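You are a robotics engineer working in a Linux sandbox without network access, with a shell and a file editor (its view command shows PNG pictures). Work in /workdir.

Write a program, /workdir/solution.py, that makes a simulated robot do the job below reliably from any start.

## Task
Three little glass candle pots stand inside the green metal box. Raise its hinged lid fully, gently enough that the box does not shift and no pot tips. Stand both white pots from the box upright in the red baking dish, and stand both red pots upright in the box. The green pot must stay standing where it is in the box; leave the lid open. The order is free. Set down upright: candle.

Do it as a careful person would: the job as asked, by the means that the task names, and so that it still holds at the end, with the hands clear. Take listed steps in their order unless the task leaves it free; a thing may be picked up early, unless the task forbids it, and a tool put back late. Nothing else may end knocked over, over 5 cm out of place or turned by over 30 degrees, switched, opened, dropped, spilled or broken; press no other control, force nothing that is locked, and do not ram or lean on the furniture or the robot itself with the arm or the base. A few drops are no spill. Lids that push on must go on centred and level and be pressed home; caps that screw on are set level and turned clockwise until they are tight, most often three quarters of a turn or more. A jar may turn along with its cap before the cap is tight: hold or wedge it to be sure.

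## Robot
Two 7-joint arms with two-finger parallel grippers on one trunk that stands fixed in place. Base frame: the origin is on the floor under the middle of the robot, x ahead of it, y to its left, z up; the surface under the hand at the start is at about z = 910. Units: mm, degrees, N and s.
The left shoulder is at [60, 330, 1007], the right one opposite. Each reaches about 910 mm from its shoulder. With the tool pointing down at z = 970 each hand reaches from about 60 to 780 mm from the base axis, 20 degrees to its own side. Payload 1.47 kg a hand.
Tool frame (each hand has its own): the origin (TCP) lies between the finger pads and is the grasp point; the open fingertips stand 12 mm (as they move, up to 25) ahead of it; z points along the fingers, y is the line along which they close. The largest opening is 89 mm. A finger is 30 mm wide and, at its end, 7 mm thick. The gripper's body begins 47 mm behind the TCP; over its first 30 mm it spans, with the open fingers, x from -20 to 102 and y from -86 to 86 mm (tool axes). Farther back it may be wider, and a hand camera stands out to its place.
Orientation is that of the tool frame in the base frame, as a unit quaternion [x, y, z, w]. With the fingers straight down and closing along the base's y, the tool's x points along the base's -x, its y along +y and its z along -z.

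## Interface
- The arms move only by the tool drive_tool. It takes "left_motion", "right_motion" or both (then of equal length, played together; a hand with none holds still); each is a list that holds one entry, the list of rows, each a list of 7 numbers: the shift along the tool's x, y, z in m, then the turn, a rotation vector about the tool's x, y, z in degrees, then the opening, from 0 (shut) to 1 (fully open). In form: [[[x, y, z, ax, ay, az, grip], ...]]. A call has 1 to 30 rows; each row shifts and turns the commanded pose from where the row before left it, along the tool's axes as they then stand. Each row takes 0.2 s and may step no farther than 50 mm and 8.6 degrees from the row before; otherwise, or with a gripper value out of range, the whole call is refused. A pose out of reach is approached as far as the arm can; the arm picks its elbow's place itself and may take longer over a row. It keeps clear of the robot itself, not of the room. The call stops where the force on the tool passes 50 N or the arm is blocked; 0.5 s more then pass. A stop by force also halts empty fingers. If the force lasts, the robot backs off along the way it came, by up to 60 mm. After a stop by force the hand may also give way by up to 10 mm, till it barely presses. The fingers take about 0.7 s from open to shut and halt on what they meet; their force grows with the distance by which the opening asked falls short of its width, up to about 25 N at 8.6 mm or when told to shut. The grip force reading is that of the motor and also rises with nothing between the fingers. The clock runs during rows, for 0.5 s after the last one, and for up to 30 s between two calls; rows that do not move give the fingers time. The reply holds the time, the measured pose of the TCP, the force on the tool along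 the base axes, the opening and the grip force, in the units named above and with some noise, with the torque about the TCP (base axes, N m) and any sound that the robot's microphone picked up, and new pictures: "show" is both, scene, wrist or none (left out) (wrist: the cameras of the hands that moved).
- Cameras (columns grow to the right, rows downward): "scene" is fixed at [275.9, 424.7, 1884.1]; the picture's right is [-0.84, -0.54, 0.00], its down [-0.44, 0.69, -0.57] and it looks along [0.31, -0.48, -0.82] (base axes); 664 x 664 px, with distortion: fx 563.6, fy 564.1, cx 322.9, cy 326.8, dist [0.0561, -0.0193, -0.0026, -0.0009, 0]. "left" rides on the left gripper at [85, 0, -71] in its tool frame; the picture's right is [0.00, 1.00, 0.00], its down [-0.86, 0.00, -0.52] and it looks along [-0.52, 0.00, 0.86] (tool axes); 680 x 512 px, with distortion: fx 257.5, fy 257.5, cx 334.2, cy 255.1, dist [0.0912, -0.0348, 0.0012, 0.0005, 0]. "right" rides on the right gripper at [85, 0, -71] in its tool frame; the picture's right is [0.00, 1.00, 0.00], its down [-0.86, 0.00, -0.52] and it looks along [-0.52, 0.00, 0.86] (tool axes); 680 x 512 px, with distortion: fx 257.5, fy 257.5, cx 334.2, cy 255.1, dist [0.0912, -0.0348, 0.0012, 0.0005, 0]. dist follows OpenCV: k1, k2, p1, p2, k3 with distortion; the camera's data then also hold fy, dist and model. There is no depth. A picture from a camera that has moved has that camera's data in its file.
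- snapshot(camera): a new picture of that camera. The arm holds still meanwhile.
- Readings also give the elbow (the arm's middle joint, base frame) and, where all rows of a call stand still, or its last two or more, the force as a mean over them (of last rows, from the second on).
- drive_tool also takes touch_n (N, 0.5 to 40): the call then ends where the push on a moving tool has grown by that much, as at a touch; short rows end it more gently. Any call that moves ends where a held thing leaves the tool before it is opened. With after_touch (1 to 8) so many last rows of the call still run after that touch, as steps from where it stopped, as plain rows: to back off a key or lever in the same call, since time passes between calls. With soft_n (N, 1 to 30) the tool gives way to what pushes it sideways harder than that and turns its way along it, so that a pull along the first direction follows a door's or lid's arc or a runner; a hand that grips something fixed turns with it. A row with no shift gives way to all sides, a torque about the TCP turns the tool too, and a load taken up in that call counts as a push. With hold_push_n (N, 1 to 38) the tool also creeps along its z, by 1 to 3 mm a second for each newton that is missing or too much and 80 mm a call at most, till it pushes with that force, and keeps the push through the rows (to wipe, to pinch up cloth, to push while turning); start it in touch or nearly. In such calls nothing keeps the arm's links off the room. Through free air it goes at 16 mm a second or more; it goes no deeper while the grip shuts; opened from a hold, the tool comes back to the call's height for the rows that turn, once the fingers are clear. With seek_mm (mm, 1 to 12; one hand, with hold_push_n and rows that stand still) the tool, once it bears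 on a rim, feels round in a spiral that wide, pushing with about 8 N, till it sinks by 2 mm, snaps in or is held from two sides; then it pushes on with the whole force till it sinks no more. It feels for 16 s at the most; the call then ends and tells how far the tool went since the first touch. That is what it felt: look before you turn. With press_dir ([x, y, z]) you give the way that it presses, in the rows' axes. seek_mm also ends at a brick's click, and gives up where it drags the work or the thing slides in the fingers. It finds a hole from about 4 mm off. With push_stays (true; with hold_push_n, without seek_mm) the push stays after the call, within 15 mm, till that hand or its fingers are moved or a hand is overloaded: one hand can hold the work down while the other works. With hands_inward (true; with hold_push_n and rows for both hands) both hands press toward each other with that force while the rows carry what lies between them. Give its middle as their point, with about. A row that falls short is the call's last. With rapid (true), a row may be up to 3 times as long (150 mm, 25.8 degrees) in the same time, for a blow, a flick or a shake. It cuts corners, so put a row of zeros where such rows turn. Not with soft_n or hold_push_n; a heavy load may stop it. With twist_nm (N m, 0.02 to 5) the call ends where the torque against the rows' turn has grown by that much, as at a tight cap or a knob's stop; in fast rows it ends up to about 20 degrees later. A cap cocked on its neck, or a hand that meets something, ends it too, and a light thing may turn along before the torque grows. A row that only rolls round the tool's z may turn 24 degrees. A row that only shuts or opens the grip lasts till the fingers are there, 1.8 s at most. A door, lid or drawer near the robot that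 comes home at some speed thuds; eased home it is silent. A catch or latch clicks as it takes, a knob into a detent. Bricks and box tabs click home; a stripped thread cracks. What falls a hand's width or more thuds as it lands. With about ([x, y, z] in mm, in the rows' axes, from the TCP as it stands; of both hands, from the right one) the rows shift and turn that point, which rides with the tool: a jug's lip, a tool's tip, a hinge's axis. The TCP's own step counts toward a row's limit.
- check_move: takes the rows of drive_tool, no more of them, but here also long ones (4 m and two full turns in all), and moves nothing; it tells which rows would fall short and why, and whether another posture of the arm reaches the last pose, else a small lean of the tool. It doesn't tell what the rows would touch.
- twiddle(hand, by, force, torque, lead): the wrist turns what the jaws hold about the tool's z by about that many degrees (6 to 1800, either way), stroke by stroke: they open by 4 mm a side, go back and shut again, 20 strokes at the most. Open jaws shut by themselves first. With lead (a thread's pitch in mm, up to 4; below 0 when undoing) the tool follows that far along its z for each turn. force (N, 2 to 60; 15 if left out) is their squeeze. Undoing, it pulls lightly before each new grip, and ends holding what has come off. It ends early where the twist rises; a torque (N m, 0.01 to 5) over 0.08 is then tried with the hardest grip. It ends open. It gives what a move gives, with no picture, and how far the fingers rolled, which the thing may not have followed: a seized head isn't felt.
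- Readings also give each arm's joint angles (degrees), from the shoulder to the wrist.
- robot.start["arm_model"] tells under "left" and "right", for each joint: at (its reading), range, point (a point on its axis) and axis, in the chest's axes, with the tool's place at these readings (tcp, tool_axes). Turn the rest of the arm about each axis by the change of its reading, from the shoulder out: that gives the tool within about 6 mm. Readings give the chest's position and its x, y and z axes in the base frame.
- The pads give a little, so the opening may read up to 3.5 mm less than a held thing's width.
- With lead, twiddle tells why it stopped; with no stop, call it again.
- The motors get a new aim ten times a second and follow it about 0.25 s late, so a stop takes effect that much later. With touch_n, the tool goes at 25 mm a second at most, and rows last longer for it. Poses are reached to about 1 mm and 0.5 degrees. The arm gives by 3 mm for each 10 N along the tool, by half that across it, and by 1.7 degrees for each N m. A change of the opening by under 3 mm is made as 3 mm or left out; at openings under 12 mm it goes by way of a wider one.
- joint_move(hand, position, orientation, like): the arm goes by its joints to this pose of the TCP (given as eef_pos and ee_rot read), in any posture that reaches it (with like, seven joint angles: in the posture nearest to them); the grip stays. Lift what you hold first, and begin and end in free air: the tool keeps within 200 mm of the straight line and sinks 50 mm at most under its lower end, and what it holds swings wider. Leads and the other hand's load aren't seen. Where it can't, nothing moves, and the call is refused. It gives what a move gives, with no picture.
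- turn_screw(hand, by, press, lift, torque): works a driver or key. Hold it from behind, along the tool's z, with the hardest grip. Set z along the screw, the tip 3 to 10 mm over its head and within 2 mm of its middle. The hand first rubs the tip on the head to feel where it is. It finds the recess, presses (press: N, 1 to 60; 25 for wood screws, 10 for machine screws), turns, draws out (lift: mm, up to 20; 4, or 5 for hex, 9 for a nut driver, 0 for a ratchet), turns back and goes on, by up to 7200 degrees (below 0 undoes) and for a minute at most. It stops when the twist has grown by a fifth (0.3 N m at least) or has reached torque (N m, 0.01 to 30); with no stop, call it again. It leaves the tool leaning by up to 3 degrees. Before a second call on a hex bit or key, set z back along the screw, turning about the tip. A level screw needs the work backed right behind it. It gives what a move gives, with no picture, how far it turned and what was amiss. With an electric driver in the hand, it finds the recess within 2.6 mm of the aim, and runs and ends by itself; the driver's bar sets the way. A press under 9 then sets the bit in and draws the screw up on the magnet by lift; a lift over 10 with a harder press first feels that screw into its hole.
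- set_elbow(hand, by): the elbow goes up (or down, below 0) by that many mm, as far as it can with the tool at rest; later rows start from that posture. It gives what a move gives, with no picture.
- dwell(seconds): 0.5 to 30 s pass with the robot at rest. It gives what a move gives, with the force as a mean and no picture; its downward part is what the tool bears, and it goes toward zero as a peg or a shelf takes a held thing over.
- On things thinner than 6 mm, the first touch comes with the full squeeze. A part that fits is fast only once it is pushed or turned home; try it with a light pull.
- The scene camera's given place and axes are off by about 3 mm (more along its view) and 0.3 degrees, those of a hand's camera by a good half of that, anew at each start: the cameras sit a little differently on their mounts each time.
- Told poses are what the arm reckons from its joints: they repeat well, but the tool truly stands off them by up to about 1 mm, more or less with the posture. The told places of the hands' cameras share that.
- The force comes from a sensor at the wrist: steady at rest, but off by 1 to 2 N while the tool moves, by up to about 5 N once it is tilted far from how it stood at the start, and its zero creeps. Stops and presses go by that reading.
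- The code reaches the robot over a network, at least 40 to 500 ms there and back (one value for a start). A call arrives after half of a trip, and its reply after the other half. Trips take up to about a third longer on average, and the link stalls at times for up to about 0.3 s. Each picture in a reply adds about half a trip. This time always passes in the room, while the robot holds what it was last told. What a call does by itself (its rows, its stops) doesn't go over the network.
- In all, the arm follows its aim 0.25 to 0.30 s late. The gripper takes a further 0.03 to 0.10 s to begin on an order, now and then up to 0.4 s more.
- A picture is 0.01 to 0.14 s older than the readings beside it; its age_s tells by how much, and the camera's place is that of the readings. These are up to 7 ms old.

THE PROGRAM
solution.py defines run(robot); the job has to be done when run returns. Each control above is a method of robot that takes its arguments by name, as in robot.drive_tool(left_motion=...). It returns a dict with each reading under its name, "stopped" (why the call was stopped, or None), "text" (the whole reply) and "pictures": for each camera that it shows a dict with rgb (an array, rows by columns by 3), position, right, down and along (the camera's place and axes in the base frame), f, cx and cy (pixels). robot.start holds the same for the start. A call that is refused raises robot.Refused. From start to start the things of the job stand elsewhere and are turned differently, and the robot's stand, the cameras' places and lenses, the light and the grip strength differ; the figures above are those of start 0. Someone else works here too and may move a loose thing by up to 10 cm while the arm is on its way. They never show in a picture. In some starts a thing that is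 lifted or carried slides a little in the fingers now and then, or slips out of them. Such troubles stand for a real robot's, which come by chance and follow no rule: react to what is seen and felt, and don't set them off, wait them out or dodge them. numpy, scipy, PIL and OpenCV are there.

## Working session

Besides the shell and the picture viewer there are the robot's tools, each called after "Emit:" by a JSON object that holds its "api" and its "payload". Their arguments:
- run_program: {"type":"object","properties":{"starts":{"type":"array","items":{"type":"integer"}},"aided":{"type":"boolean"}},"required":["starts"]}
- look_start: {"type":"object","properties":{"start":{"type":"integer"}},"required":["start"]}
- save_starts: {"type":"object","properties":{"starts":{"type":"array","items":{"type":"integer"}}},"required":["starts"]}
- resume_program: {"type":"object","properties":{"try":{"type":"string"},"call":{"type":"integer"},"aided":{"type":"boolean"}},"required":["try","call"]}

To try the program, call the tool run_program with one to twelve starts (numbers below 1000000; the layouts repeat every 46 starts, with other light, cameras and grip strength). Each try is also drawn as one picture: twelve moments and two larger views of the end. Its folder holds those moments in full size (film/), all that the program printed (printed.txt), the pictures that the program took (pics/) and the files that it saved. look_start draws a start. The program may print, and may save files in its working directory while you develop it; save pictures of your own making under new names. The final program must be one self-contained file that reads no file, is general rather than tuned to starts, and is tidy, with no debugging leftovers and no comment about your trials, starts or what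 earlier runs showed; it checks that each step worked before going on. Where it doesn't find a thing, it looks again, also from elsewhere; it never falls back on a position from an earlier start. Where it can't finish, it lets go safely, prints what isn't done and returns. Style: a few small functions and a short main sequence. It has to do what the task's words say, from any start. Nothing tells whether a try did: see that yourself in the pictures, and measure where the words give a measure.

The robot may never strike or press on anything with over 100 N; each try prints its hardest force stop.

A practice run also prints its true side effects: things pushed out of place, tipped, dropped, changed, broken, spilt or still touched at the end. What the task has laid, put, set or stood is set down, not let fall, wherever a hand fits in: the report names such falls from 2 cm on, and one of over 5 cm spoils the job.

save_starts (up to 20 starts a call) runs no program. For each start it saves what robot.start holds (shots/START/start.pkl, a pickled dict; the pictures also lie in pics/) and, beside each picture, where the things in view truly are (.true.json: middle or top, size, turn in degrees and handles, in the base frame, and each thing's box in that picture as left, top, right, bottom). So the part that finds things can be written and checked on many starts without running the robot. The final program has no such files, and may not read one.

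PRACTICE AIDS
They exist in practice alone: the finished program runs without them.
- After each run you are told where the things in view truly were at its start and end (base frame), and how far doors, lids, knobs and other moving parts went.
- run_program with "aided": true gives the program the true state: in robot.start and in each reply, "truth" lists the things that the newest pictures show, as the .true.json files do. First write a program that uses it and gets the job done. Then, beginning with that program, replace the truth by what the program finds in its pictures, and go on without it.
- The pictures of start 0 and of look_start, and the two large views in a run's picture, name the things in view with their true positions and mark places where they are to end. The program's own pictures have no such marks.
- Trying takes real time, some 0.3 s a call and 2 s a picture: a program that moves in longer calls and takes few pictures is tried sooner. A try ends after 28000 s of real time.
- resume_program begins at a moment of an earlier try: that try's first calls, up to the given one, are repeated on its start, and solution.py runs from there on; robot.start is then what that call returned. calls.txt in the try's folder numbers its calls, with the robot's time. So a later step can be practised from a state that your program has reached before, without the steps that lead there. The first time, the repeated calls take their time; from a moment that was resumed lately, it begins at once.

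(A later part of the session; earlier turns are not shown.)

Emit:
{"api": "run_program", "payload": {"starts": [5,20,18], "aided": true}}

```text
start 5: the program ran to its end; ended at 623 s after 256 calls; force stops 0; side effects: none; picture: runs/024_start5/film.png
truly, at the start (base frame, mm): cash box lid middle [548.0, -133.0, 986.0], turned to -0.0 degrees (shut 0.0, open 105.0); dish top [506.0, -363.0, 915.0], turned 2.0 degrees; votive candle middle [751.0, 289.0, 937.0], turned 45.0 degrees; votive candle middle [373.0, 181.0, 937.0], turned -119.0 degrees; baking dish middle [506.0, -363.0, 939.0], turned 2.0 degrees; cash box middle [550.0, -133.0, 936.0], turned -90.0 degrees
truly, at the end (base frame, mm): cash box lid middle [556.0, -133.0, 986.0], turned to -0.0 degrees (shut 0.0, open 105.0); dish top [506.0, -363.0, 915.0], turned 2.0 degrees; votive candle middle [751.0, 289.0, 937.0], turned 45.0 degrees; votive candle middle [373.0, 181.0, 937.0], turned -119.0 degrees; baking dish middle [506.0, -363.0, 939.0], turned 2.0 degrees; cash box middle [558.0, -133.0, 936.0], turned -91.0 degrees; kettle lid middle [657.0, 615.0, 1061.0], turned -160.0 degrees; pepper shaker middle [740.0, -403.0, 948.0], turned 0.0 degrees; stove kettle middle [670.0, 620.0, 1038.0], turned -160.0 degrees
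truly, parts that move: cash box lid turns from 0 (shut) to 105 (open) degrees: -0 at the start, -0 to -0 on the way, -0 at the end
] F[1.2, 0.9, 1.4] g88.8/0 q[ 42 -20 -34 139 -16  31 -86] stopped in row 21 (right hand): the force on the tool changed by as mu  [(-0.0, [643.0, -135.0])] 
the right hand's move ended early: stopped in row 21 (right hand): the force on the tool changed by as much as was asked; the commanded pose now lies on the row's line, as far along as the tool got
#251 609s  l [462.2 -44.4 949.3] F[0.1, 0.4, 1.2] g88.8/0 q[-24   4  75 133 -99  35 121]    
#252 612s  l [ 461.8  -44.  1050.8] F[-0.1, -0.1, 1.2] g88.8/0 q[-11 -17  54 132 -61  19  90]    
#253 617s go_home/travel r [ 439.9 -319.6 1229.5] F[0.8, 0.1, 0.4] g88.8/0 q[ 14 -50 -10 134  -2  48  -8]    
#254 620s go_home/travel l [ 443.3  320.8 1229.9] F[-0.1, 0.1, 1.3] g88.8/0 q[ 31 -52 -20 133 -19  50   5]    
#255 621s go_home/take_post l [ 440.   319.6 1230. ] F[-0.2, 0.3, 1.2] g88.8/0 q[ 12 -49  -9 134   0  48 -10]    
#256 622s go_home/take_post l [ 440.1  320.8 1230. ] F[-0.2, -0.1, 1.5] g88.8/0 q[ 12 -50  -9 134   0  48  -9]    
END

start 20: the program ran to its end; ended at 387 s after 172 calls; force stops 0; side effects: none; picture: runs/024_start20/film.png
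truly, at the start (base frame, mm): cash box lid middle [700.0, 50.0, 986.0], turned to -0.0 degrees (shut 0.0, open 105.0); dish top [510.0, -86.0, 915.0], turned 86.0 degrees; votive candle middle [703.0, 267.0, 937.0], turned 56.0 degrees; votive candle middle [757.0, 433.0, 937.0], turned -99.0 degrees; baking dish middle [510.0, -86.0, 939.0], turned 86.0 degrees
truly, at the end (base frame, mm): cash box lid middle [834.0, 50.0, 1044.0], turned to 105.0 degrees (shut 0.0, open 105.0); votive candle middle [504.0, -130.0, 942.0], turned 14.0 degrees; votive candle middle [514.0, -41.0, 942.0], turned -47.0 degrees; votive candle middle [703.0, 267.0, 937.0], turned 56.0 degrees; cash box top [704.0, 48.0, 914.0], turned -89.0 degrees; votive candle middle [757.0, 433.0, 937.0], turned -99.0 degrees; votive candle middle [704.0, 48.0, 941.0], turned 1.0 degrees; baking dish middle [510.0, -86.0, 939.0], turned 86.0 degrees
truly, parts that move: cash box lid turns from 0 (shut) to 105 (open) degrees: -0 at the start, -0 to 105 on the way, 105 at the end; utensil drawer slides from 0 (shut) to 390 (open) mm: 0 at the start, 0 to 0 on the way, 0 at the end; blind vane four turns from 0 (shut) to 70 (open) degrees: 0 at the start, 0 to 0 on the way, 0 at the end; blind vane five turns from 0 (shut) to 70 (open) degrees: 0 at the start, 0 to 0 on the way, 0 at the end; blind vane three turns from 0 (shut) to 70 (open) degrees: 0 at the start, 0 to 0 on the way, 0 at the end; blind vane six turns from 0 (shut) to 70 (open) degrees: 0 at the start, 0 to 0 on the way, 0 at the end; blind vane two turns from 0 (shut) to 70 (open) degrees: 0 at the start, 0 to 0 on the way, 0 at the end
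rry/set_down l [ 504.4 -131.7 1047.4] F[0.4, 0.3, -1.3] g49.3/23 q[ 65  18 -25  90  20  55 -33]    
HELD [(array([ -0.4,   1.7, -38.4]), 0)]
#166 375s carry/set_down l [ 504.4 -131.2  982.5] F[0.3, 0.2, -1.2] g49.3/23 q[ 67  20 -26  97  25  46 -37]    
#167 376s carry/set_down l [ 504.9 -131.6  981.2] F[0.3, 0.2, -0.2] g49.3/23 q[ 67  20 -26  98  25  46 -38] stopped in row 3 (left hand): the force on the tool changed by as much   
#168 379s carry/set_down l [ 504.3 -132.2  981. ] F[0.2, 0.1, -0.2] g62.4/0 q[ 67  20 -26  97  24  46 -37]    
#169 381s carry/set_down l [ 506.8 -131.6 1044.6] F[0.4, 0.2, -0.3] g62.4/0 q[ 66  18 -27  89  21  55 -33]    
#170 384s go_home/travel l [ 440.   319.6 1230.2] F[0.5, 0.3, -0.3] g86.8/0 q[ 35 -54 -22 133 -24  52   9]    
#171 386s go_home/take_post l [ 439.6  320.3 1230. ] F[0.3, 0.5, -0.1] g86.8/0 q[ 12 -50  -9 134   0  48 -10]    
#172 387s go_home/take_post l [ 440.8  320.  1230.1] F[0.4, 0.2, -0.2] g86.8/0 q[ 12 -49  -9 134   0  48  -9]    
END

start 18: the program crashed; ended at 10 s after 6 calls; force stops 0; side effects: none; picture: runs/024_start18/film.png
truly, at the start (base frame, mm): cash box lid middle [548.0, 178.0, 986.0], turned to -0.0 degrees (shut 0.0, open 105.0); dish top [544.0, -229.0, 915.0], turned -50.0 degrees; votive candle middle [777.0, 384.0, 937.0], turned -120.0 degrees; votive candle middle [658.0, 414.0, 937.0], turned -116.0 degrees; baking dish middle [544.0, -229.0, 939.0], turned -50.0 degrees; cash box middle [550.0, 178.0, 936.0], turned -90.0 degrees
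truly, at the end (base frame, mm): cash box lid middle [548.0, 178.0, 986.0], turned to -0.0 degrees (shut 0.0, open 105.0); dish top [544.0, -229.0, 915.0], turned -50.0 degrees; votive candle middle [777.0, 384.0, 937.0], turned -120.0 degrees; votive candle middle [658.0, 414.0, 937.0], turned -116.0 degrees; baking dish middle [544.0, -229.0, 939.0], turned -50.0 degrees; cash box middle [550.0, 178.0, 936.0], turned -90.0 degrees
truly, parts that move: cash box lid turns from 0 (shut) to 105 (open) degrees: -0 at the start, -0 to -0 on the way, -0 at the end
#1 4s take_post l [ 440.4  320.2 1230. ] F[0.0, 0.2, -0.2] g88.8/0 q[ 11 -49  -9 134   0  48 -10]    
#2 5s take_post l [ 439.7  319.3 1230.1] F[-0.1, 0.7, -0.3] g88.8/0 q[ 11 -50  -9 134   0  48 -10]    
#3 8s take_post r [ 439.7 -320.  1229.2] F[0.2, 0.4, 0.5] g88.8/0 q[ 12 -50  -9 134   0  48  -9]    
#4 9s take_post r [ 440.4 -319.5 1230.8] F[0.2, 0.2, 0.1] g88.8/0 q[ 12 -49  -9 134   0  49 -10]    
WORLD box [550. 178.  -0.] lid 0.0 dish [ 544. -229.  -50.] wall 872.0 [('red', [777.0, 384.0, 910.0], ''), ('red', [658.0, 414.0, 910.0], '')]
Traceback (most recent call last):
  File "solution.py", line 824, in run
    _run(_Logged(robot))
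    ~~~~^^^^^^^^^^^^^^^^
  File "solution.py", line 727, in run
    step, arguments = next_step(arms, world)
                      ~~~~~~~~~^^^^^^^^^^^^^
  File "solution.py", line 820, in next_step
    step, a = _next(arms, world)
              ~~~~~^^^^^^^^^^^^^
  File "solution.py", line 707, in next_step
    raise Setback("no way to raise the lid")
<run_path>.Setback: no way to raise the lid
```

```bash
cd /workdir && ls . src dev && wc -l src/* dev/*.py && cat mk.sh && cat src/1_head.py src/2_arm.py
```

```text
.:
__pycache__
dev
lay.py
mk.sh
pics
runs
shots
solution.py
src
start0

dev:
aid_hook.py
cam.py
e1.py
e10.py
e11.py
e12.py
e2.py
e3.py
e4.py
e5.py
e6.py
e7.py
e8.py
e9.py
exp_base.py
kin.py
log_hook.py
looks.py
mont.py
offline.py
sum.py
t1.py
t2.py
t3.py
t4.py
t5.py
v1.py
walls.json
xbase.py

src:
1_head.py
2_arm.py
3_plan.py
4_vision.py
6_steps.py
  130 src/1_head.py
  133 src/2_arm.py
  256 src/3_plan.py
   40 src/4_vision.py
  178 src/6_steps.py
   49 dev/aid_hook.py
   27 dev/cam.py
   18 dev/e1.py
   20 dev/e10.py
   22 dev/e11.py
   46 dev/e12.py
   25 dev/e2.py
   14 dev/e3.py
   13 dev/e4.py
   12 dev/e5.py
   17 dev/e6.py
   23 dev/e7.py
   47 dev/e8.py
   20 dev/e9.py
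   21 dev/exp_base.py
   31 dev/kin.py
   39 dev/log_hook.py
    9 dev/looks.py
   12 dev/mont.py
   28 dev/offline.py
   12 dev/sum.py
   16 dev/t1.py
   17 dev/t2.py
    5 dev/t3.py
   12 dev/t4.py
   18 dev/t5.py
    9 dev/v1.py
   51 dev/xbase.py
 1370 total
#!/bin/bash
cd /workdir
case $1 in
 aid) cat src/*.py dev/aid_hook.py dev/log_hook.py > solution.py;;
 log) cat src/*.py dev/log_hook.py > solution.py;;
 final) cat src/*.py > solution.py;;
esac
python -m py_compile solution.py && wc -l solution.py
"""Open the green cash box, move its two white pots to the red dish and the two red pots into it.

Every round surveys the counter afresh and takes the next step that is still due, so a step
that failed or a thing that was moved is met by the round after it.

Units are mm, degrees and N. A pose is [x, y, z, heading, tilt, roll, gap]: the fingers lean by
tilt from straight down toward heading, and with roll 0 the hand's camera is on the upper side.
"""
from dataclasses import dataclass, field, replace
from itertools import product

import cv2
import numpy as np
from scipy.optimize import least_squares
from scipy.spatial.transform import Rotation

X, Y, Z, HEADING, TILT, ROLL, GAP = range(7)
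SIDE = {"left": 1, "right": -1}
UP = np.array([0.0, 0.0, 1.0])
COUNTER, COUNTER_DEPTH = 910.0, 578.0
WIDE = 88.8                         # the hand's largest opening

POT_HEIGHT, POT_TOP, POT_FOOT, POT_WAX = 55.0, 25.0, 19.5, 22.5     # height and radii
GRIP_DEPTH = 15.0                   # of the TCP under a pot's rim
GRIP_OPEN, GRIP_SHUT = 62.0, 36.0
LIFT = 90.0

# The box's frame lies under its middle, x toward the hinge. A point of the lid is
# (distance from the hinge toward the lip, height over the lid's lower edge).
BOX_HALF, BOX_FLOOR, BOX_RIM = (83.0, 123.0), 914.0, 963.0
HINGE_X, HINGE_Z, LID_OPEN = 86.0, 964.0, 105.0
LID_TOP, LIP = 28.0, (175.5, 2.0)
BOX_WALL = (82.6, 122.4, 955.0)      # x and y of its outer walls at the height where it is held
DISH_HALF, DISH_FLOOR, DISH_RIM = (125.0, 85.0), 915.0, 968.0


class Setback(Exception):
    """A step did not go as planned; the next survey shows what is left of it."""


@dataclass(eq=False)
class Pot:
    colour: str
    foot: np.ndarray
    axis: np.ndarray = field(default_factory=UP.copy)

    @property
    def upright(self):
        return self.axis[2] > 0.97


@dataclass
class World:
    box: np.ndarray                 # x, y, yaw
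    lid: float
    dish: np.ndarray                # x, y, yaw
    pots: list
    wall: float = 0.0               # up to this x the room is known to be free

    def without(self, *pots):
        return replace(self, pots=[pot for pot in self.pots if pot not in pots])

    def place_of(self, point):
        for name, frame, half in (("box", self.box, BOX_HALF), ("dish", self.dish, DISH_HALF)):
            if np.all(np.abs(to_frame(frame, point)[:2]) < half):
                return name
        return "counter"

    def floor_at(self, point):
        return {"box": BOX_FLOOR, "dish": DISH_FLOOR, "counter": COUNTER}[self.place_of(point)]


# ---------------------------------------------------------------- geometry

def turn_about(axis, degrees):
    cross = np.cross(np.eye(3), axis)
    angle = np.radians(degrees)[..., None, None]
    return np.eye(3) + np.sin(angle) * cross + (1 - np.cos(angle)) * cross @ cross


def tool_axes(pose):
    return (turn_about(UP, pose[..., HEADING]) @ turn_about([0, 1, 0], 180 - pose[..., TILT])
            @ turn_about(UP, 180 + pose[..., ROLL]))


def to_frame(frame, points):
    return (points - np.array([frame[0], frame[1], 0])) @ turn_about(UP, frame[2])


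def from_frame(frame, points):
    return np.asarray(points, float) @ turn_about(UP, frame[2]).T + [frame[0], frame[1], 0]


def lid_point(angle, out, up, side=0.0):
    """A point of the lid in the box's frame, with the lid raised by angle."""
    cos, sin = np.cos(np.radians(angle)), np.sin(np.radians(angle))
    return np.stack(np.broadcast_arrays(HINGE_X - out * cos + up * sin, side,
                                        HINGE_Z + out * sin + up * cos), -1)


def circle(radius, count):
    angle = np.arange(count) * 2 * np.pi / count
    return radius * np.stack([np.cos(angle), np.sin(angle), 0 * angle], -1)


def moved(pose, shift=(0, 0, 0), gap=None):
    pose = np.array(pose, float)
    pose[..., :3] += shift
    if gap is not None:
        pose[..., GAP] = gap
    return pose


def in_steps(keys, step):
    """The poses from the first key on through the others, at most step mm (or step / 5 degrees) apart."""
    keys = np.stack(np.broadcast_arrays(*keys), -2)
    poses = []
    for i in range(keys.shape[-2] - 1):
        start, change = keys[..., i, :], keys[..., i + 1, :] - keys[..., i, :]
        length = max(np.linalg.norm(change[..., :3], axis=-1).max(), np.abs(change[..., GAP]).max(),
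                     5 * np.abs(change[..., HEADING:GAP]).sum(-1).max())
        count = max(1, int(np.ceil(length / step)))
        poses += [start + change * (k + 1) / count for k in range(count)]
    return np.stack(poses, -2)


def finger_reach(gap):
    """How far the fingertips stand ahead of the TCP: they swing on 55 mm links."""
    return np.sqrt(55.0 ** 2 - (gap / 2 - 8.9) ** 2) - 30.0


# ---------------------------------------------------------------- the arms

class Arm:
    """One arm: its kinematics, the pose that it was last sent to and its latest readings."""

    def __init__(self, robot, name, readings):
        self.robot, self.name, self.side, self.readings = robot, name, SIDE[name], readings
        model = robot.start["arm_model"][name]
        chest, axes = np.array(readings["chest position"]), np.array(readings["chest axes"])
        self.zero, self.range = np.array(model["at"]), np.array(model["range"])
        self.points, self.tcp = chest + model["point"] @ axes, chest + model["tcp"] @ axes
        self.axes, self.tool = model["axis"] @ axes, (model["tool_axes"] @ axes).T
        self.shoulder = self.points[1]
        self.post = np.array([440.0, 320.0 * self.side, 1230.0, -12.0 * self.side, 47.0, 0.0, WIDE])
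        self.pose = self.aim = self.other = None
        self.lens_shift = np.zeros(3)

    def read(self, name):
        return np.array(self.readings[f"{self.name}_{name}"], float)

    @property
    def joints(self):
        return self.read("joint angles")

    def measured(self):
        return self.read("eef_pos"), Rotation.from_quat(self.read("ee_rot")).as_matrix()

    def bearing(self, point):
        return np.degrees(np.arctan2(point[Y] - self.shoulder[Y], point[X] - self.shoulder[X]))

    def forward(self, joints):
        """The TCP, the tool's axes and each joint's point and axis, for arrays of joint angles."""
        turn, shift, points, axes = np.eye(3), np.zeros(3), [], []
        for i in range(7):
            point = turn @ self.points[i] + shift
            turn = turn @ turn_about(self.axes[i], joints[..., i] - self.zero[i])
            shift = point - turn @ self.points[i]
            points.append(point + 0 * shift)
            axes.append(turn @ self.axes[i])
        return turn @ self.tcp + shift, turn @ self.tool, np.stack(points, -2), np.stack(axes, -2)

    def follow(self, joints, poses):
        """The joint angles along paths, moving them as little as can be, and by how much each pose is missed."""
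        joints = np.broadcast_to(joints, poses.shape[:-2] + (7,))
        wanted, trace = tool_axes(poses), []
        for i in range(poses.shape[-2]):
            for _ in range(3):
                tcp, tool, points, axes = self.forward(joints)
                error = np.concatenate([(poses[..., i, :3] - tcp) / 300,
                                        np.cross(tool, wanted[..., i, :, :], axis=-2).sum(-1) / 2], -1)
                rates = np.concatenate([np.cross(axes, tcp[..., None, :] - points) / 300, axes], -1)
                square = np.swapaxes(rates, -1, -2) @ rates + 3e-4 * np.eye(6)
                change = (rates @ np.linalg.solve(square, error[..., None]))[..., 0]
                joints = joints + np.degrees(np.clip(change, -0.3, 0.3))
            trace.append(joints)
        trace = np.stack(trace, -2)
        return trace, np.linalg.norm(self.forward(trace)[0] - poses[..., :3], axis=-1)

    def links(self, joints):
        """Middles of balls of 55 mm radius that cover the arm from the elbow to the hand."""
        tcp, tool, points, axes = self.forward(joints)
        elbow, wrist, flange = points[..., 3, :], points[..., 5, :], points[..., 6, :]
        forearm = axes[..., 4, :] * self.side
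        balls = [wrist + forearm * back for back in (0, 70, 140, 210, 280, 340)]
        balls += [flange - tool[..., 2] * back for back in (-10, 40, 90)]
        return np.stack(balls + [elbow], -2)

    def post_joints(self):
        upright = np.array([15.0, -30.0, 0.0, 110.0, 0.0, 60.0, 0.0])
        return self.follow(upright, np.tile(self.post, (12, 1)))[0][-1]

    def take_post(self):
        """Go by the joints, through free air, to where the hand waits and looks."""
        quaternion = Rotation.from_matrix(tool_axes(self.post)).as_quat()
        reply = self.robot.joint_move(hand=self.name, position=self.post[:3].tolist(),
                                      orientation=quaternion.tolist(), like=self.post_joints().tolist())
        self.readings.update(reply)
        self.pose, self.aim = moved(self.post, gap=self.read("finger_gap")), self.measured()
        if np.linalg.norm(self.aim[0] - self.post[:3]) > 10:
            raise Setback(f"the {self.name} hand did not get to its post")
        self.drive(self.post, rest=2)

    def rows(self, poses):
        """The rows of drive_tool that take the hand through the poses."""
        rows = []
        for pose in poses:
            (place, axes), self.aim = self.aim, (pose[:3], tool_axes(pose))
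            turn = Rotation.from_matrix(axes.T @ self.aim[1]).as_rotvec(degrees=True)
            rows.append(np.r_[(pose[:3] - place) @ axes / 1000, turn, min(1, pose[GAP] / WIDE)].tolist())
        return {f"{self.name}_motion": [rows]}

    def settle(self, poses, stopped):
        """Note where a call along the poses has left the hand. Tells why it ended early, or None."""
        place, axes = self.measured()
        give = 6 + 0.8 * np.linalg.norm(self.read("ft_force"))
        if not stopped and np.linalg.norm(place - self.aim[0]) < give:
            self.pose = poses[-1]
            return None
        passed = np.vstack([self.pose, poses])
        off = np.linalg.norm(passed[:, :3] - place, axis=1) + 200 * np.linalg.norm(tool_axes(passed) - axes, axis=(1, 2))
        self.pose, self.aim = np.r_[place, passed[off.argmin(), 3:]], (place, axes)
        return stopped or "fell short"

    def drive(self, *keys, step=40.0, rest=0, **options):
        """Move through the key poses and stand still for rest rows. Tells why it stopped early, or None."""
        poses = in_steps([self.pose, *keys] + [keys[-1]] * rest, step)
        for part in np.array_split(poses, -(-len(poses) // 30)):
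            self.readings.update(self.robot.drive_tool(**self.rows(part), **options))
            stopped = self.settle(part, self.readings["stopped"])
            if stopped:
                return stopped
        return None

    def move(self, *keys, **options):
        stopped = self.drive(*keys, **options)
        if stopped:
            raise Setback(f"the {self.name} hand's move ended early: {stopped}")

    def home_in(self, *keys, **options):
        """Move through free air, then make good what the readings show to be missing."""
        self.move(*keys, rest=2, **options)
        self.aim = self.measured()
        self.move(self.pose, rest=2)


def move_both(arms, ends, rows=1):
    """Move both hands at once by a short way, then stand still to feel the forces."""
    paths = [np.vstack([np.linspace(arm.pose, end, rows + 1)[1:], end, end]) for arm, end in zip(arms, ends)]
    readings = arms[0].readings
    readings.update(arms[0].robot.drive_tool(**arms[0].rows(paths[0]), **arms[1].rows(paths[1])))
    if any([arm.settle(path, readings["stopped"]) for arm, path in zip(arms, paths)]):
        raise Setback(f"a move of both hands ended early: {readings['stopped']}")
```

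```bash
cd /workdir && cat src/3_plan.py src/4_vision.py
```

```text
# ---------------------------------------------------------------- clearance and routes

def hand_points(gap):
    """Points on the hand in the tool's frame for arrays of openings, and the room that each needs."""
    half, tip = gap / 2, finger_reach(gap)
    knee = 86 - 0.36 * (WIDE - gap)
    finger = [(half + out, tip - back) for out, back in
              ((0, 0), (7, 0), (0, 13), (13, 12), (0, 26), (13, 24), (0, 38), (14, 34), (21, 44))]
    finger += [((half + 21 + knee) / 2, (tip - 94) / 2), (knee, -52), (knee - 5, -75)]
    points = [(x, s * y, z) for y, z in finger for x in (-15, 0, 15) for s in (-1, 1)]
    room = [2.0] * len(points)
    body = list(product((-25, 25), (-50, -25, 0, 25, 50), (-47,)))
    body += product((-32, 32), (-52, -26, 0, 26, 52), (-68, -100, -130))
    body += product((-58,), (-28, 0, 28), (-80, -100, -120))
    body += [(x, y, z) for x, z in ((97, -66), (110, -88), (76, -77), (55, -100), (-45, -80)) for y in (-14, 14)]
    points += body
    room += [8.0] * len(body)
    return np.stack([np.stack(np.broadcast_arrays(*point, gap)[:3], -1) for point in points], -2), np.array(room)


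def off_block(offset, half, corner=0.0):
    """Signed distance from a block, or from a rectangle, with rounded corners."""
    over = np.abs(offset) - half + corner
    return np.linalg.norm(np.maximum(over, 0), axis=-1) + np.minimum(over.max(-1), 0) - corner


def off_tray(local, half, corner, rim, taper):
    height = local[..., 2] - rim
    across = off_block(local[..., :2], half, corner) + 1.5 - taper * np.minimum(height, 0)
    return np.hypot(across, np.maximum(height, 0)) - 1.5


def off_lid(local, angle):
    offset = local - lid_point(angle, 0, 0)
    along, normal = lid_point(angle, 1, 0) - lid_point(angle, 0, 0), lid_point(angle, 0, 1) - lid_point(angle, 0, 0)
    inside = np.stack([offset @ along - 88, offset[..., 1], offset @ normal - 14], -1)
    return np.minimum(off_block(inside, (89, 124, 14)), off_block(inside - (0, 0, 22), (5, 55, 8)))


def off_pot(points, pot):
    offset = points - pot.foot
    height = offset @ pot.axis
    radius = np.linalg.norm(offset - height[..., None] * pot.axis, axis=-1)
    return off_block(np.stack([radius, height - 30], -1), (POT_TOP, 30))


def off_things(world, points):
    """Distance from the things on the counter and from the back wall, with its sill and blinds."""
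    local = to_frame(world.dish, points)
    ear = np.abs(local - (0, 0, DISH_RIM - 3)) - (DISH_HALF[0] + 12, 0, 0)
    distances = [off_tray(local, DISH_HALF, 30, DISH_RIM, 0.2), off_block(ear, (13, 35, 3))]
    for proud, height in ((0, COUNTER), (20, 1128), (52, 1165)):
        distances.append(np.hypot(np.maximum(world.wall - proud - points[..., X], 0),
                                  np.maximum(height - points[..., Z], 0)))
    if world.lid is not None:
        local = to_frame(world.box, points)
        distances += [off_tray(local, BOX_HALF, 8, BOX_RIM, 0.13), off_lid(local, world.lid)]
    return np.min(distances + [off_pot(points, pot) for pot in world.pots], 0)


def rate(arm, world, joints, poses, load=None):
    """Costs of paths (inf if they touch something or overtax the arm) and the joint angles at their ends.

    load holds points on a carried pot, from the TCP in the tool's axes."""
    trace, miss = arm.follow(joints, poses)
    axes = np.swapaxes(tool_axes(poses), -1, -2)
    local, needs = hand_points(poses[..., GAP])
    hand, links = local @ axes + poses[..., None, :3], arm.links(trace)
    room = np.minimum((np.minimum(off_things(world, hand), hand[..., 2] - COUNTER - 4) - needs).min(-1),
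                      np.minimum(off_things(world, links), links[..., 2] - COUNTER).min(-1) - 70)
    if load is not None:
        room = np.minimum(room, off_things(world, load @ axes + poses[..., None, :3]).min(-1) - 3)
    rival = np.vstack([arm.other.links(arm.other.joints), arm.other.read("eef_pos")])
    own = np.concatenate([links, poses[..., None, :3]], -2)
    room = np.minimum(room, np.linalg.norm(own[..., None, :] - rival, axis=-1).min((-1, -2)) - 170).min(-1)

    slack = np.minimum(trace - arm.range[:, 0], arm.range[:, 1] - trace).min((-1, -2))
    bend, wrist = trace[..., 3].min(-1), np.abs(trace[..., 5]).min(-1)
    swing = np.abs(np.diff(trace, axis=-2, prepend=trace[..., :1, :])).max((-1, -2))
    fine = (room > 0) & (miss.max(-1) < 1) & (slack > 12) & (bend > 33) & (swing < 22)
    cost = (np.maximum(14 - room, 0) ** 2 / 20 + np.maximum(55 - bend, 0) / 8 + np.maximum(25 - wrist, 0) / 10
            + np.maximum(40 - slack, 0) / 10)
    return np.where(fine, cost, np.inf), trace[..., -1, :]


def route(arm, world, joints, start, end, load=None):
    """Key poses of the best free way from start to end and the joint angles there, or None."""
    ways = []
    for nearer, level in product((np.inf, min(start[X], end[X]), world.box[0] - 50, world.box[0] - 170),
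                                 (0, 1090, 1160)):
        bends = np.array([start, end])
        bends[:, X], bends[:, Z] = np.minimum(bends[:, X], nearer), np.maximum(bends[:, Z], level)
        ways.append([start, *bends, end])
    ways = np.array(ways)
    cost, ends = rate(arm, world, joints, in_steps(np.swapaxes(ways, 0, 1), 25), load)
    cost = cost + np.linalg.norm(np.diff(ways[..., :3], axis=1), axis=-1).sum(1) / 100
    best = cost.argmin()
    return (list(ways[best, 1:]), ends[best]) if np.isfinite(cost[best]) else None


def travel(arm, world, end, load=None):
    way = route(arm, world, arm.joints, arm.pose, end, load)
    if way is None:
        raise Setback(f"no free way for the {arm.name} hand")
    arm.move(*way[0], step=40 if load is None else 22)


def rate_from_post(arm, world, keys, step, load=None):
    """Costs of paths that the arm would begin in the posture it gets on coming from its post."""
    joints = arm.follow(arm.post_joints(), in_steps([arm.post, keys[0]], 70))[0][..., -1, :]
    return rate(arm, world, joints, in_steps([keys[0], *keys], step), load)[0]


# ---------------------------------------------------------------- planning a pot's move

def descents(arm, foot, tilt):
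    """Ways to come down on a standing pot, each as three poses: hovering, just over the grip, at the grip."""
    place = foot + (POT_HEIGHT - GRIP_DEPTH) * UP
    grips = np.array([[*place, arm.bearing(foot) + turn, tilt, 0, GRIP_OPEN] for turn in range(-90, 91, 10)])
    return np.vstack([np.stack([moved(grips, (-short, 0, LIFT)), moved(grips, 25 * UP), grips], 1)
                      for short in (0, 45)])


def pot_points(tilt):
    """Points on an upright pot in a hand that leans by tilt, in the tool's frame."""
    points = np.vstack([circle(POT_TOP, 12) + GRIP_DEPTH * UP, circle(23, 12) - 12 * UP,
                        circle(POT_FOOT, 12) + (GRIP_DEPTH - POT_HEIGHT) * UP])
    return points @ tool_axes(np.array([0, 0, 0, 0, tilt, 0, 0.0]))


def rank_descents(arm, world, spots, tilt, load=None):
    """(cost, descent) for any of the spots, which are given as (cost, foot), best first."""
    ways = np.vstack([descents(arm, foot, tilt) for _, foot in spots])
    cost = np.repeat([cost for cost, _ in spots], len(ways) // len(spots))
    cost = cost + [abs(grip[HEADING] - arm.bearing(grip)) / 45 + (grip[X] - over[X]) / 60 for over, _, grip in ways]
    cost = cost + rate_from_post(arm, world, list(np.swapaxes(ways, 0, 1)), 20, load)
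    return [(cost[i], ways[i]) for i in np.argsort(cost) if np.isfinite(cost[i])]


def free_spots(world, place):
    """(cost, foot) of the spots in the box, in the dish or on the counter where a pot can stand."""
    if place == "box":
        frame, spots = world.box, [(abs(x) / 25, (x, y, BOX_FLOOR)) for x in (0, -25) for y in (-74, 0, 74)]
    elif place == "dish":
        frame, spots = world.dish, [(0, (x, 0, DISH_FLOOR)) for x in (-45, 45)]
        spots += [(2, (x, y, DISH_FLOOR)) for x, y in ((0, 0), (-65, -15), (-65, 15), (65, -15), (65, 15))]
    else:
        frame, spots = world.box, [(y / 200, (x, y, COUNTER)) for x in (-60, -15, 30) for y in (225, 260, 295)]
    spots = [(cost, from_frame(frame, foot)) for cost, foot in spots]
    apart = 110 if place == "counter" else 62
    return [(cost, foot) for cost, foot in spots if world.place_of(foot) == place
            and all(np.linalg.norm((pot.foot - foot)[:2]) > apart for pot in world.pots)]


def plan_carry(arms, world, pot, place):
    """(cost, arm, descent) of the best way to take up a standing pot for a place, or None."""
    rest = world.without(pot)
    spots, plans = free_spots(rest, place), []
    for arm in sorted(arms, key=lambda arm: -arm.side * (pot.foot + spots[0][1])[Y]) if spots else ():
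        options = []
        for tilt in (22, 30, 14, 38, 46, 54):
            if options and min(option[0] for option in options) < 3.5:
                break
            takes = rank_descents(arm, rest, [(0, pot.foot)], tilt)
            puts = rank_descents(arm, rest, spots, tilt, pot_points(tilt)) if takes else []
            options += [(take[0] + put[0] + abs(tilt - 22) / 16, take[1], put[1])
                        for take, put in product(takes[:2], puts[:3])]
        for cost, take, put in sorted(options, key=lambda option: option[0])[:10]:
            way = route(arm, world, arm.post_joints(), arm.post, take[0])
            if way and route(arm, rest, way[1], take[0], put[0], pot_points(take[0, TILT])):
                plans.append((cost, arm, take))
                break
        if plans and plans[0][0] < 6:
            break
    return min(plans, key=lambda plan: plan[0], default=None)


# ---------------------------------------------------------------- planning the lid's raising

def finger_pose(box, arm, point, heading, pitch, roll, depth=0.0, gap=WIDE, finger=1):
    """The pose with a point of the box on the edge of the inner (1) or outer (-1) finger, depth from its tip.

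    The point, the heading and the roll are those for the left hand, and are mirrored for the right one."""
    pose = np.array([0, 0, 0, box[2] + arm.side * heading, 90 - pitch, arm.side * roll, gap])
    edge = [15, finger * arm.side * gap / 2, finger_reach(gap) - depth]
    pose[:3] = from_frame(box, np.multiply(point, (1, arm.side, 1))) - tool_axes(pose) @ edge
    return pose


def straddle(box, arm, pitch, rise=0.0, lag=16.0, off=(0, 0, 0)):
    """The pose round a front corner: the outer finger on the side wall, the inner one under the lip.

    The inner finger stands higher by rise and nearer to the robot by lag."""
    roll = -np.arcsin(rise / WIDE / np.cos(np.radians(pitch)))
    heading = np.arctan(np.tan(roll) * np.sin(np.radians(pitch))) - np.arcsin(lag / np.sqrt(WIDE ** 2 - rise ** 2))
    point = np.add((16 - BOX_WALL[X], BOX_WALL[Y], BOX_WALL[Z]), off)
    return finger_pose(box, arm, point, np.degrees(heading), pitch, np.degrees(roll), finger=-1)


def lifter_path(box, arm, first_pitch, last_pitch, last_heading, last_angle):
    """Key poses to get round the corner, to undo the catch, to swing the lid up and to leave.

    The lip keeps its place on the finger while the lid is heavy, as rubbing would drag the box. Meanwhile the
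    hand rolls, to close loosely round the lid's edge, so that the upper finger holds it back when it tips over."""
    def at(angle, side, heading, roll, point=LIP, depth=8.5, gap=WIDE):
        pitch = np.interp(angle, (20, 42, 90), (first_pitch, 42, last_pitch))
        heading += np.interp(angle, (45, 90), (0, last_heading))
        return finger_pose(box, arm, lid_point(angle, *point, side), heading, pitch, roll, depth, gap)

    come = [straddle(box, arm, first_pitch, off=off) for off in ((-25, 6, 100), (-25, 6, 6), (-5, 5, 0))]
    pry = [straddle(box, arm, first_pitch, rise, lag) for rise, lag in ((0, 16), (13, 16), (21, 12.5))]
    swing = [at(*key) for key in ((4.5, 35, -6, -12), (6, 31, 4, -6), (9, 22, 12, 10), (13, 16, 15, 35),
                                  (18, 12, 9, 62), (24, 12, 0, 90), (30, 12, 0, 90), (36, 12, 0, 90), (42, 12, 0, 90))]
    swing += [at(angle, 12, 0, 90, *key) for angle, *key in (
        (48, (172, 1), 12, 84), (54, (166, 0), 16, 76), (60, (166, 0), 22, 60), (66, (166, 0), 27, 44),
        (72, (166, 0), 29, 34), (78, (165, 0), 28, 34), (84, (163, 0), 26, 34), (90, (161, 0), 24, 36),
        (95, (159, 0), 22, 38), (100, (157, 0), 20, 40)) if angle <= last_angle]
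    loose = moved(swing[-1], gap=70)
    return come, pry, swing, [loose, moved(loose, -70 * tool_axes(loose)[:, 2])]


def holder_path(box, arm, along, heading, pitch):
    """Key poses to bring a fingertip down beside the box's side wall."""
    return [finger_pose(box, arm, (along, BOX_WALL[Y] + off, BOX_WALL[Z] + up), heading, pitch, 90)
            for off, up in ((30, 100), (6, 22), (3.5, 2))]


def best_path(arm, worlds, paths, costs):
    """(cost, settings) of the best of the paths, which are given by their settings."""
    keys = list(np.swapaxes(list(paths.values()), 0, 1))
    costs = costs + np.mean([rate_from_post(arm, world, keys, 25) for world in worlds], 0)
    return costs.min(), list(paths)[costs.argmin()]


def plan_lid(arms, world):
    """(cost, lifting arm, settings of lifter_path, settings of holder_path) to raise the lid best."""
    options, ajar, boxless = [], replace(world, lid=2.0), replace(world, lid=None)
    for arm in arms:
        ways = list(product((-58, -30), (-88, -72, -55, -35, -15), (44, 52, 58, 62)))
        hold = best_path(arm.other, (ajar, boxless), {way: holder_path(world.box, arm.other, *way) for way in ways},
                         [(along + 58) / 20 + abs(heading + 55) / 40 + abs(pitch - 52) / 8 for along, heading, pitch in ways])
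        for last_angle in (100, 95, 90):
            ways = list(product((25, 33, 41, 48), (34, 40, 46, 52), (0, 0.6 * arm.side * arm.bearing(world.box)), [last_angle]))
            lift = best_path(arm, (boxless,), {way: sum(lifter_path(world.box, arm, *way), []) for way in ways},
                             [abs(first - 28) / 4 + (52 - last) / 6 + abs(heading) / 6 + 100 - last_angle
                              for first, last, heading, _ in ways])
            options.append((lift[0] + hold[0], arm, lift[1], hold[1]))
            if np.isfinite(lift[0]):
                break
    return min(options, key=lambda option: option[0])


def blocks_lid(world, pot):
    return off_lid(to_frame(world.box, pot.foot + circle(POT_TOP, 12) + POT_HEIGHT * UP), LID_OPEN).min() < 20


# ---------------------------------------------------------------- pictures

class View:
    """A picture with its camera, and maps of how red, green and pale it is."""

    def __init__(self, picture, shift=(0, 0, 0)):
        self.axes = np.array([picture["right"], picture["down"], picture["along"]], float)
        self.eye = np.array(picture["position"], float) + np.asarray(shift) @ self.axes
        self.focal = np.array([picture["f"], picture.get("fy", picture["f"])])
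        self.middle = np.array([picture["cx"], picture["cy"]])
        self.dist = np.array(picture.get("dist", np.zeros(5)), float)
        self.rgb = cv2.GaussianBlur(np.asarray(picture["rgb"], np.float32), (0, 0), 0.6)
        self.size = np.array(self.rgb.shape[1::-1])
        self.pale = self.rgb.min(-1)

    def project(self, points):
        local = (points - self.eye) @ self.axes.T
        x, y = np.moveaxis(local[..., :2] / np.maximum(local[..., 2:], 1), -1, 0)
        k1, k2, p1, p2, k3 = self.dist
        r = np.minimum(x * x + y * y, 3)
        gain = 1 + r * (k1 + r * (k2 + r * k3))
        return self.middle + self.focal * np.stack([x * gain + 2 * p1 * x * y + p2 * (r + 2 * x * x),
                                                    y * gain + 2 * p2 * x * y + p1 * (r + 2 * y * y)], -1)

    def sample(self, image, pixels):
        """The image's values at the pixels, nan outside it."""
        pixels = pixels.reshape(pixels.shape[0], -1, 2).astype(np.float32)
        return cv2.remap(image, pixels, None, cv2.INTER_LINEAR, borderValue=np.nan)


def find_wall(views):
    """The back wall's x, from the counter's front edge, where the dark floor ends."""
    x = np.arange(220.0, 620.0, 2.0)
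    strips = []
    for view in views:
        grid = np.stack(np.broadcast_arrays(x[:, None], view.eye[Y] + np.arange(-350, 350, 5), COUNTER), -1)
        strips.append(np.nan_to_num(view.sample(view.pale[:440], view.project(grid))))
    level = np.percentile(np.hstack(strips), 80, axis=1)
    return x[np.cumsum(level - 0.55 * np.median(level[x > 520])).argmin()] + COUNTER_DEPTH
```

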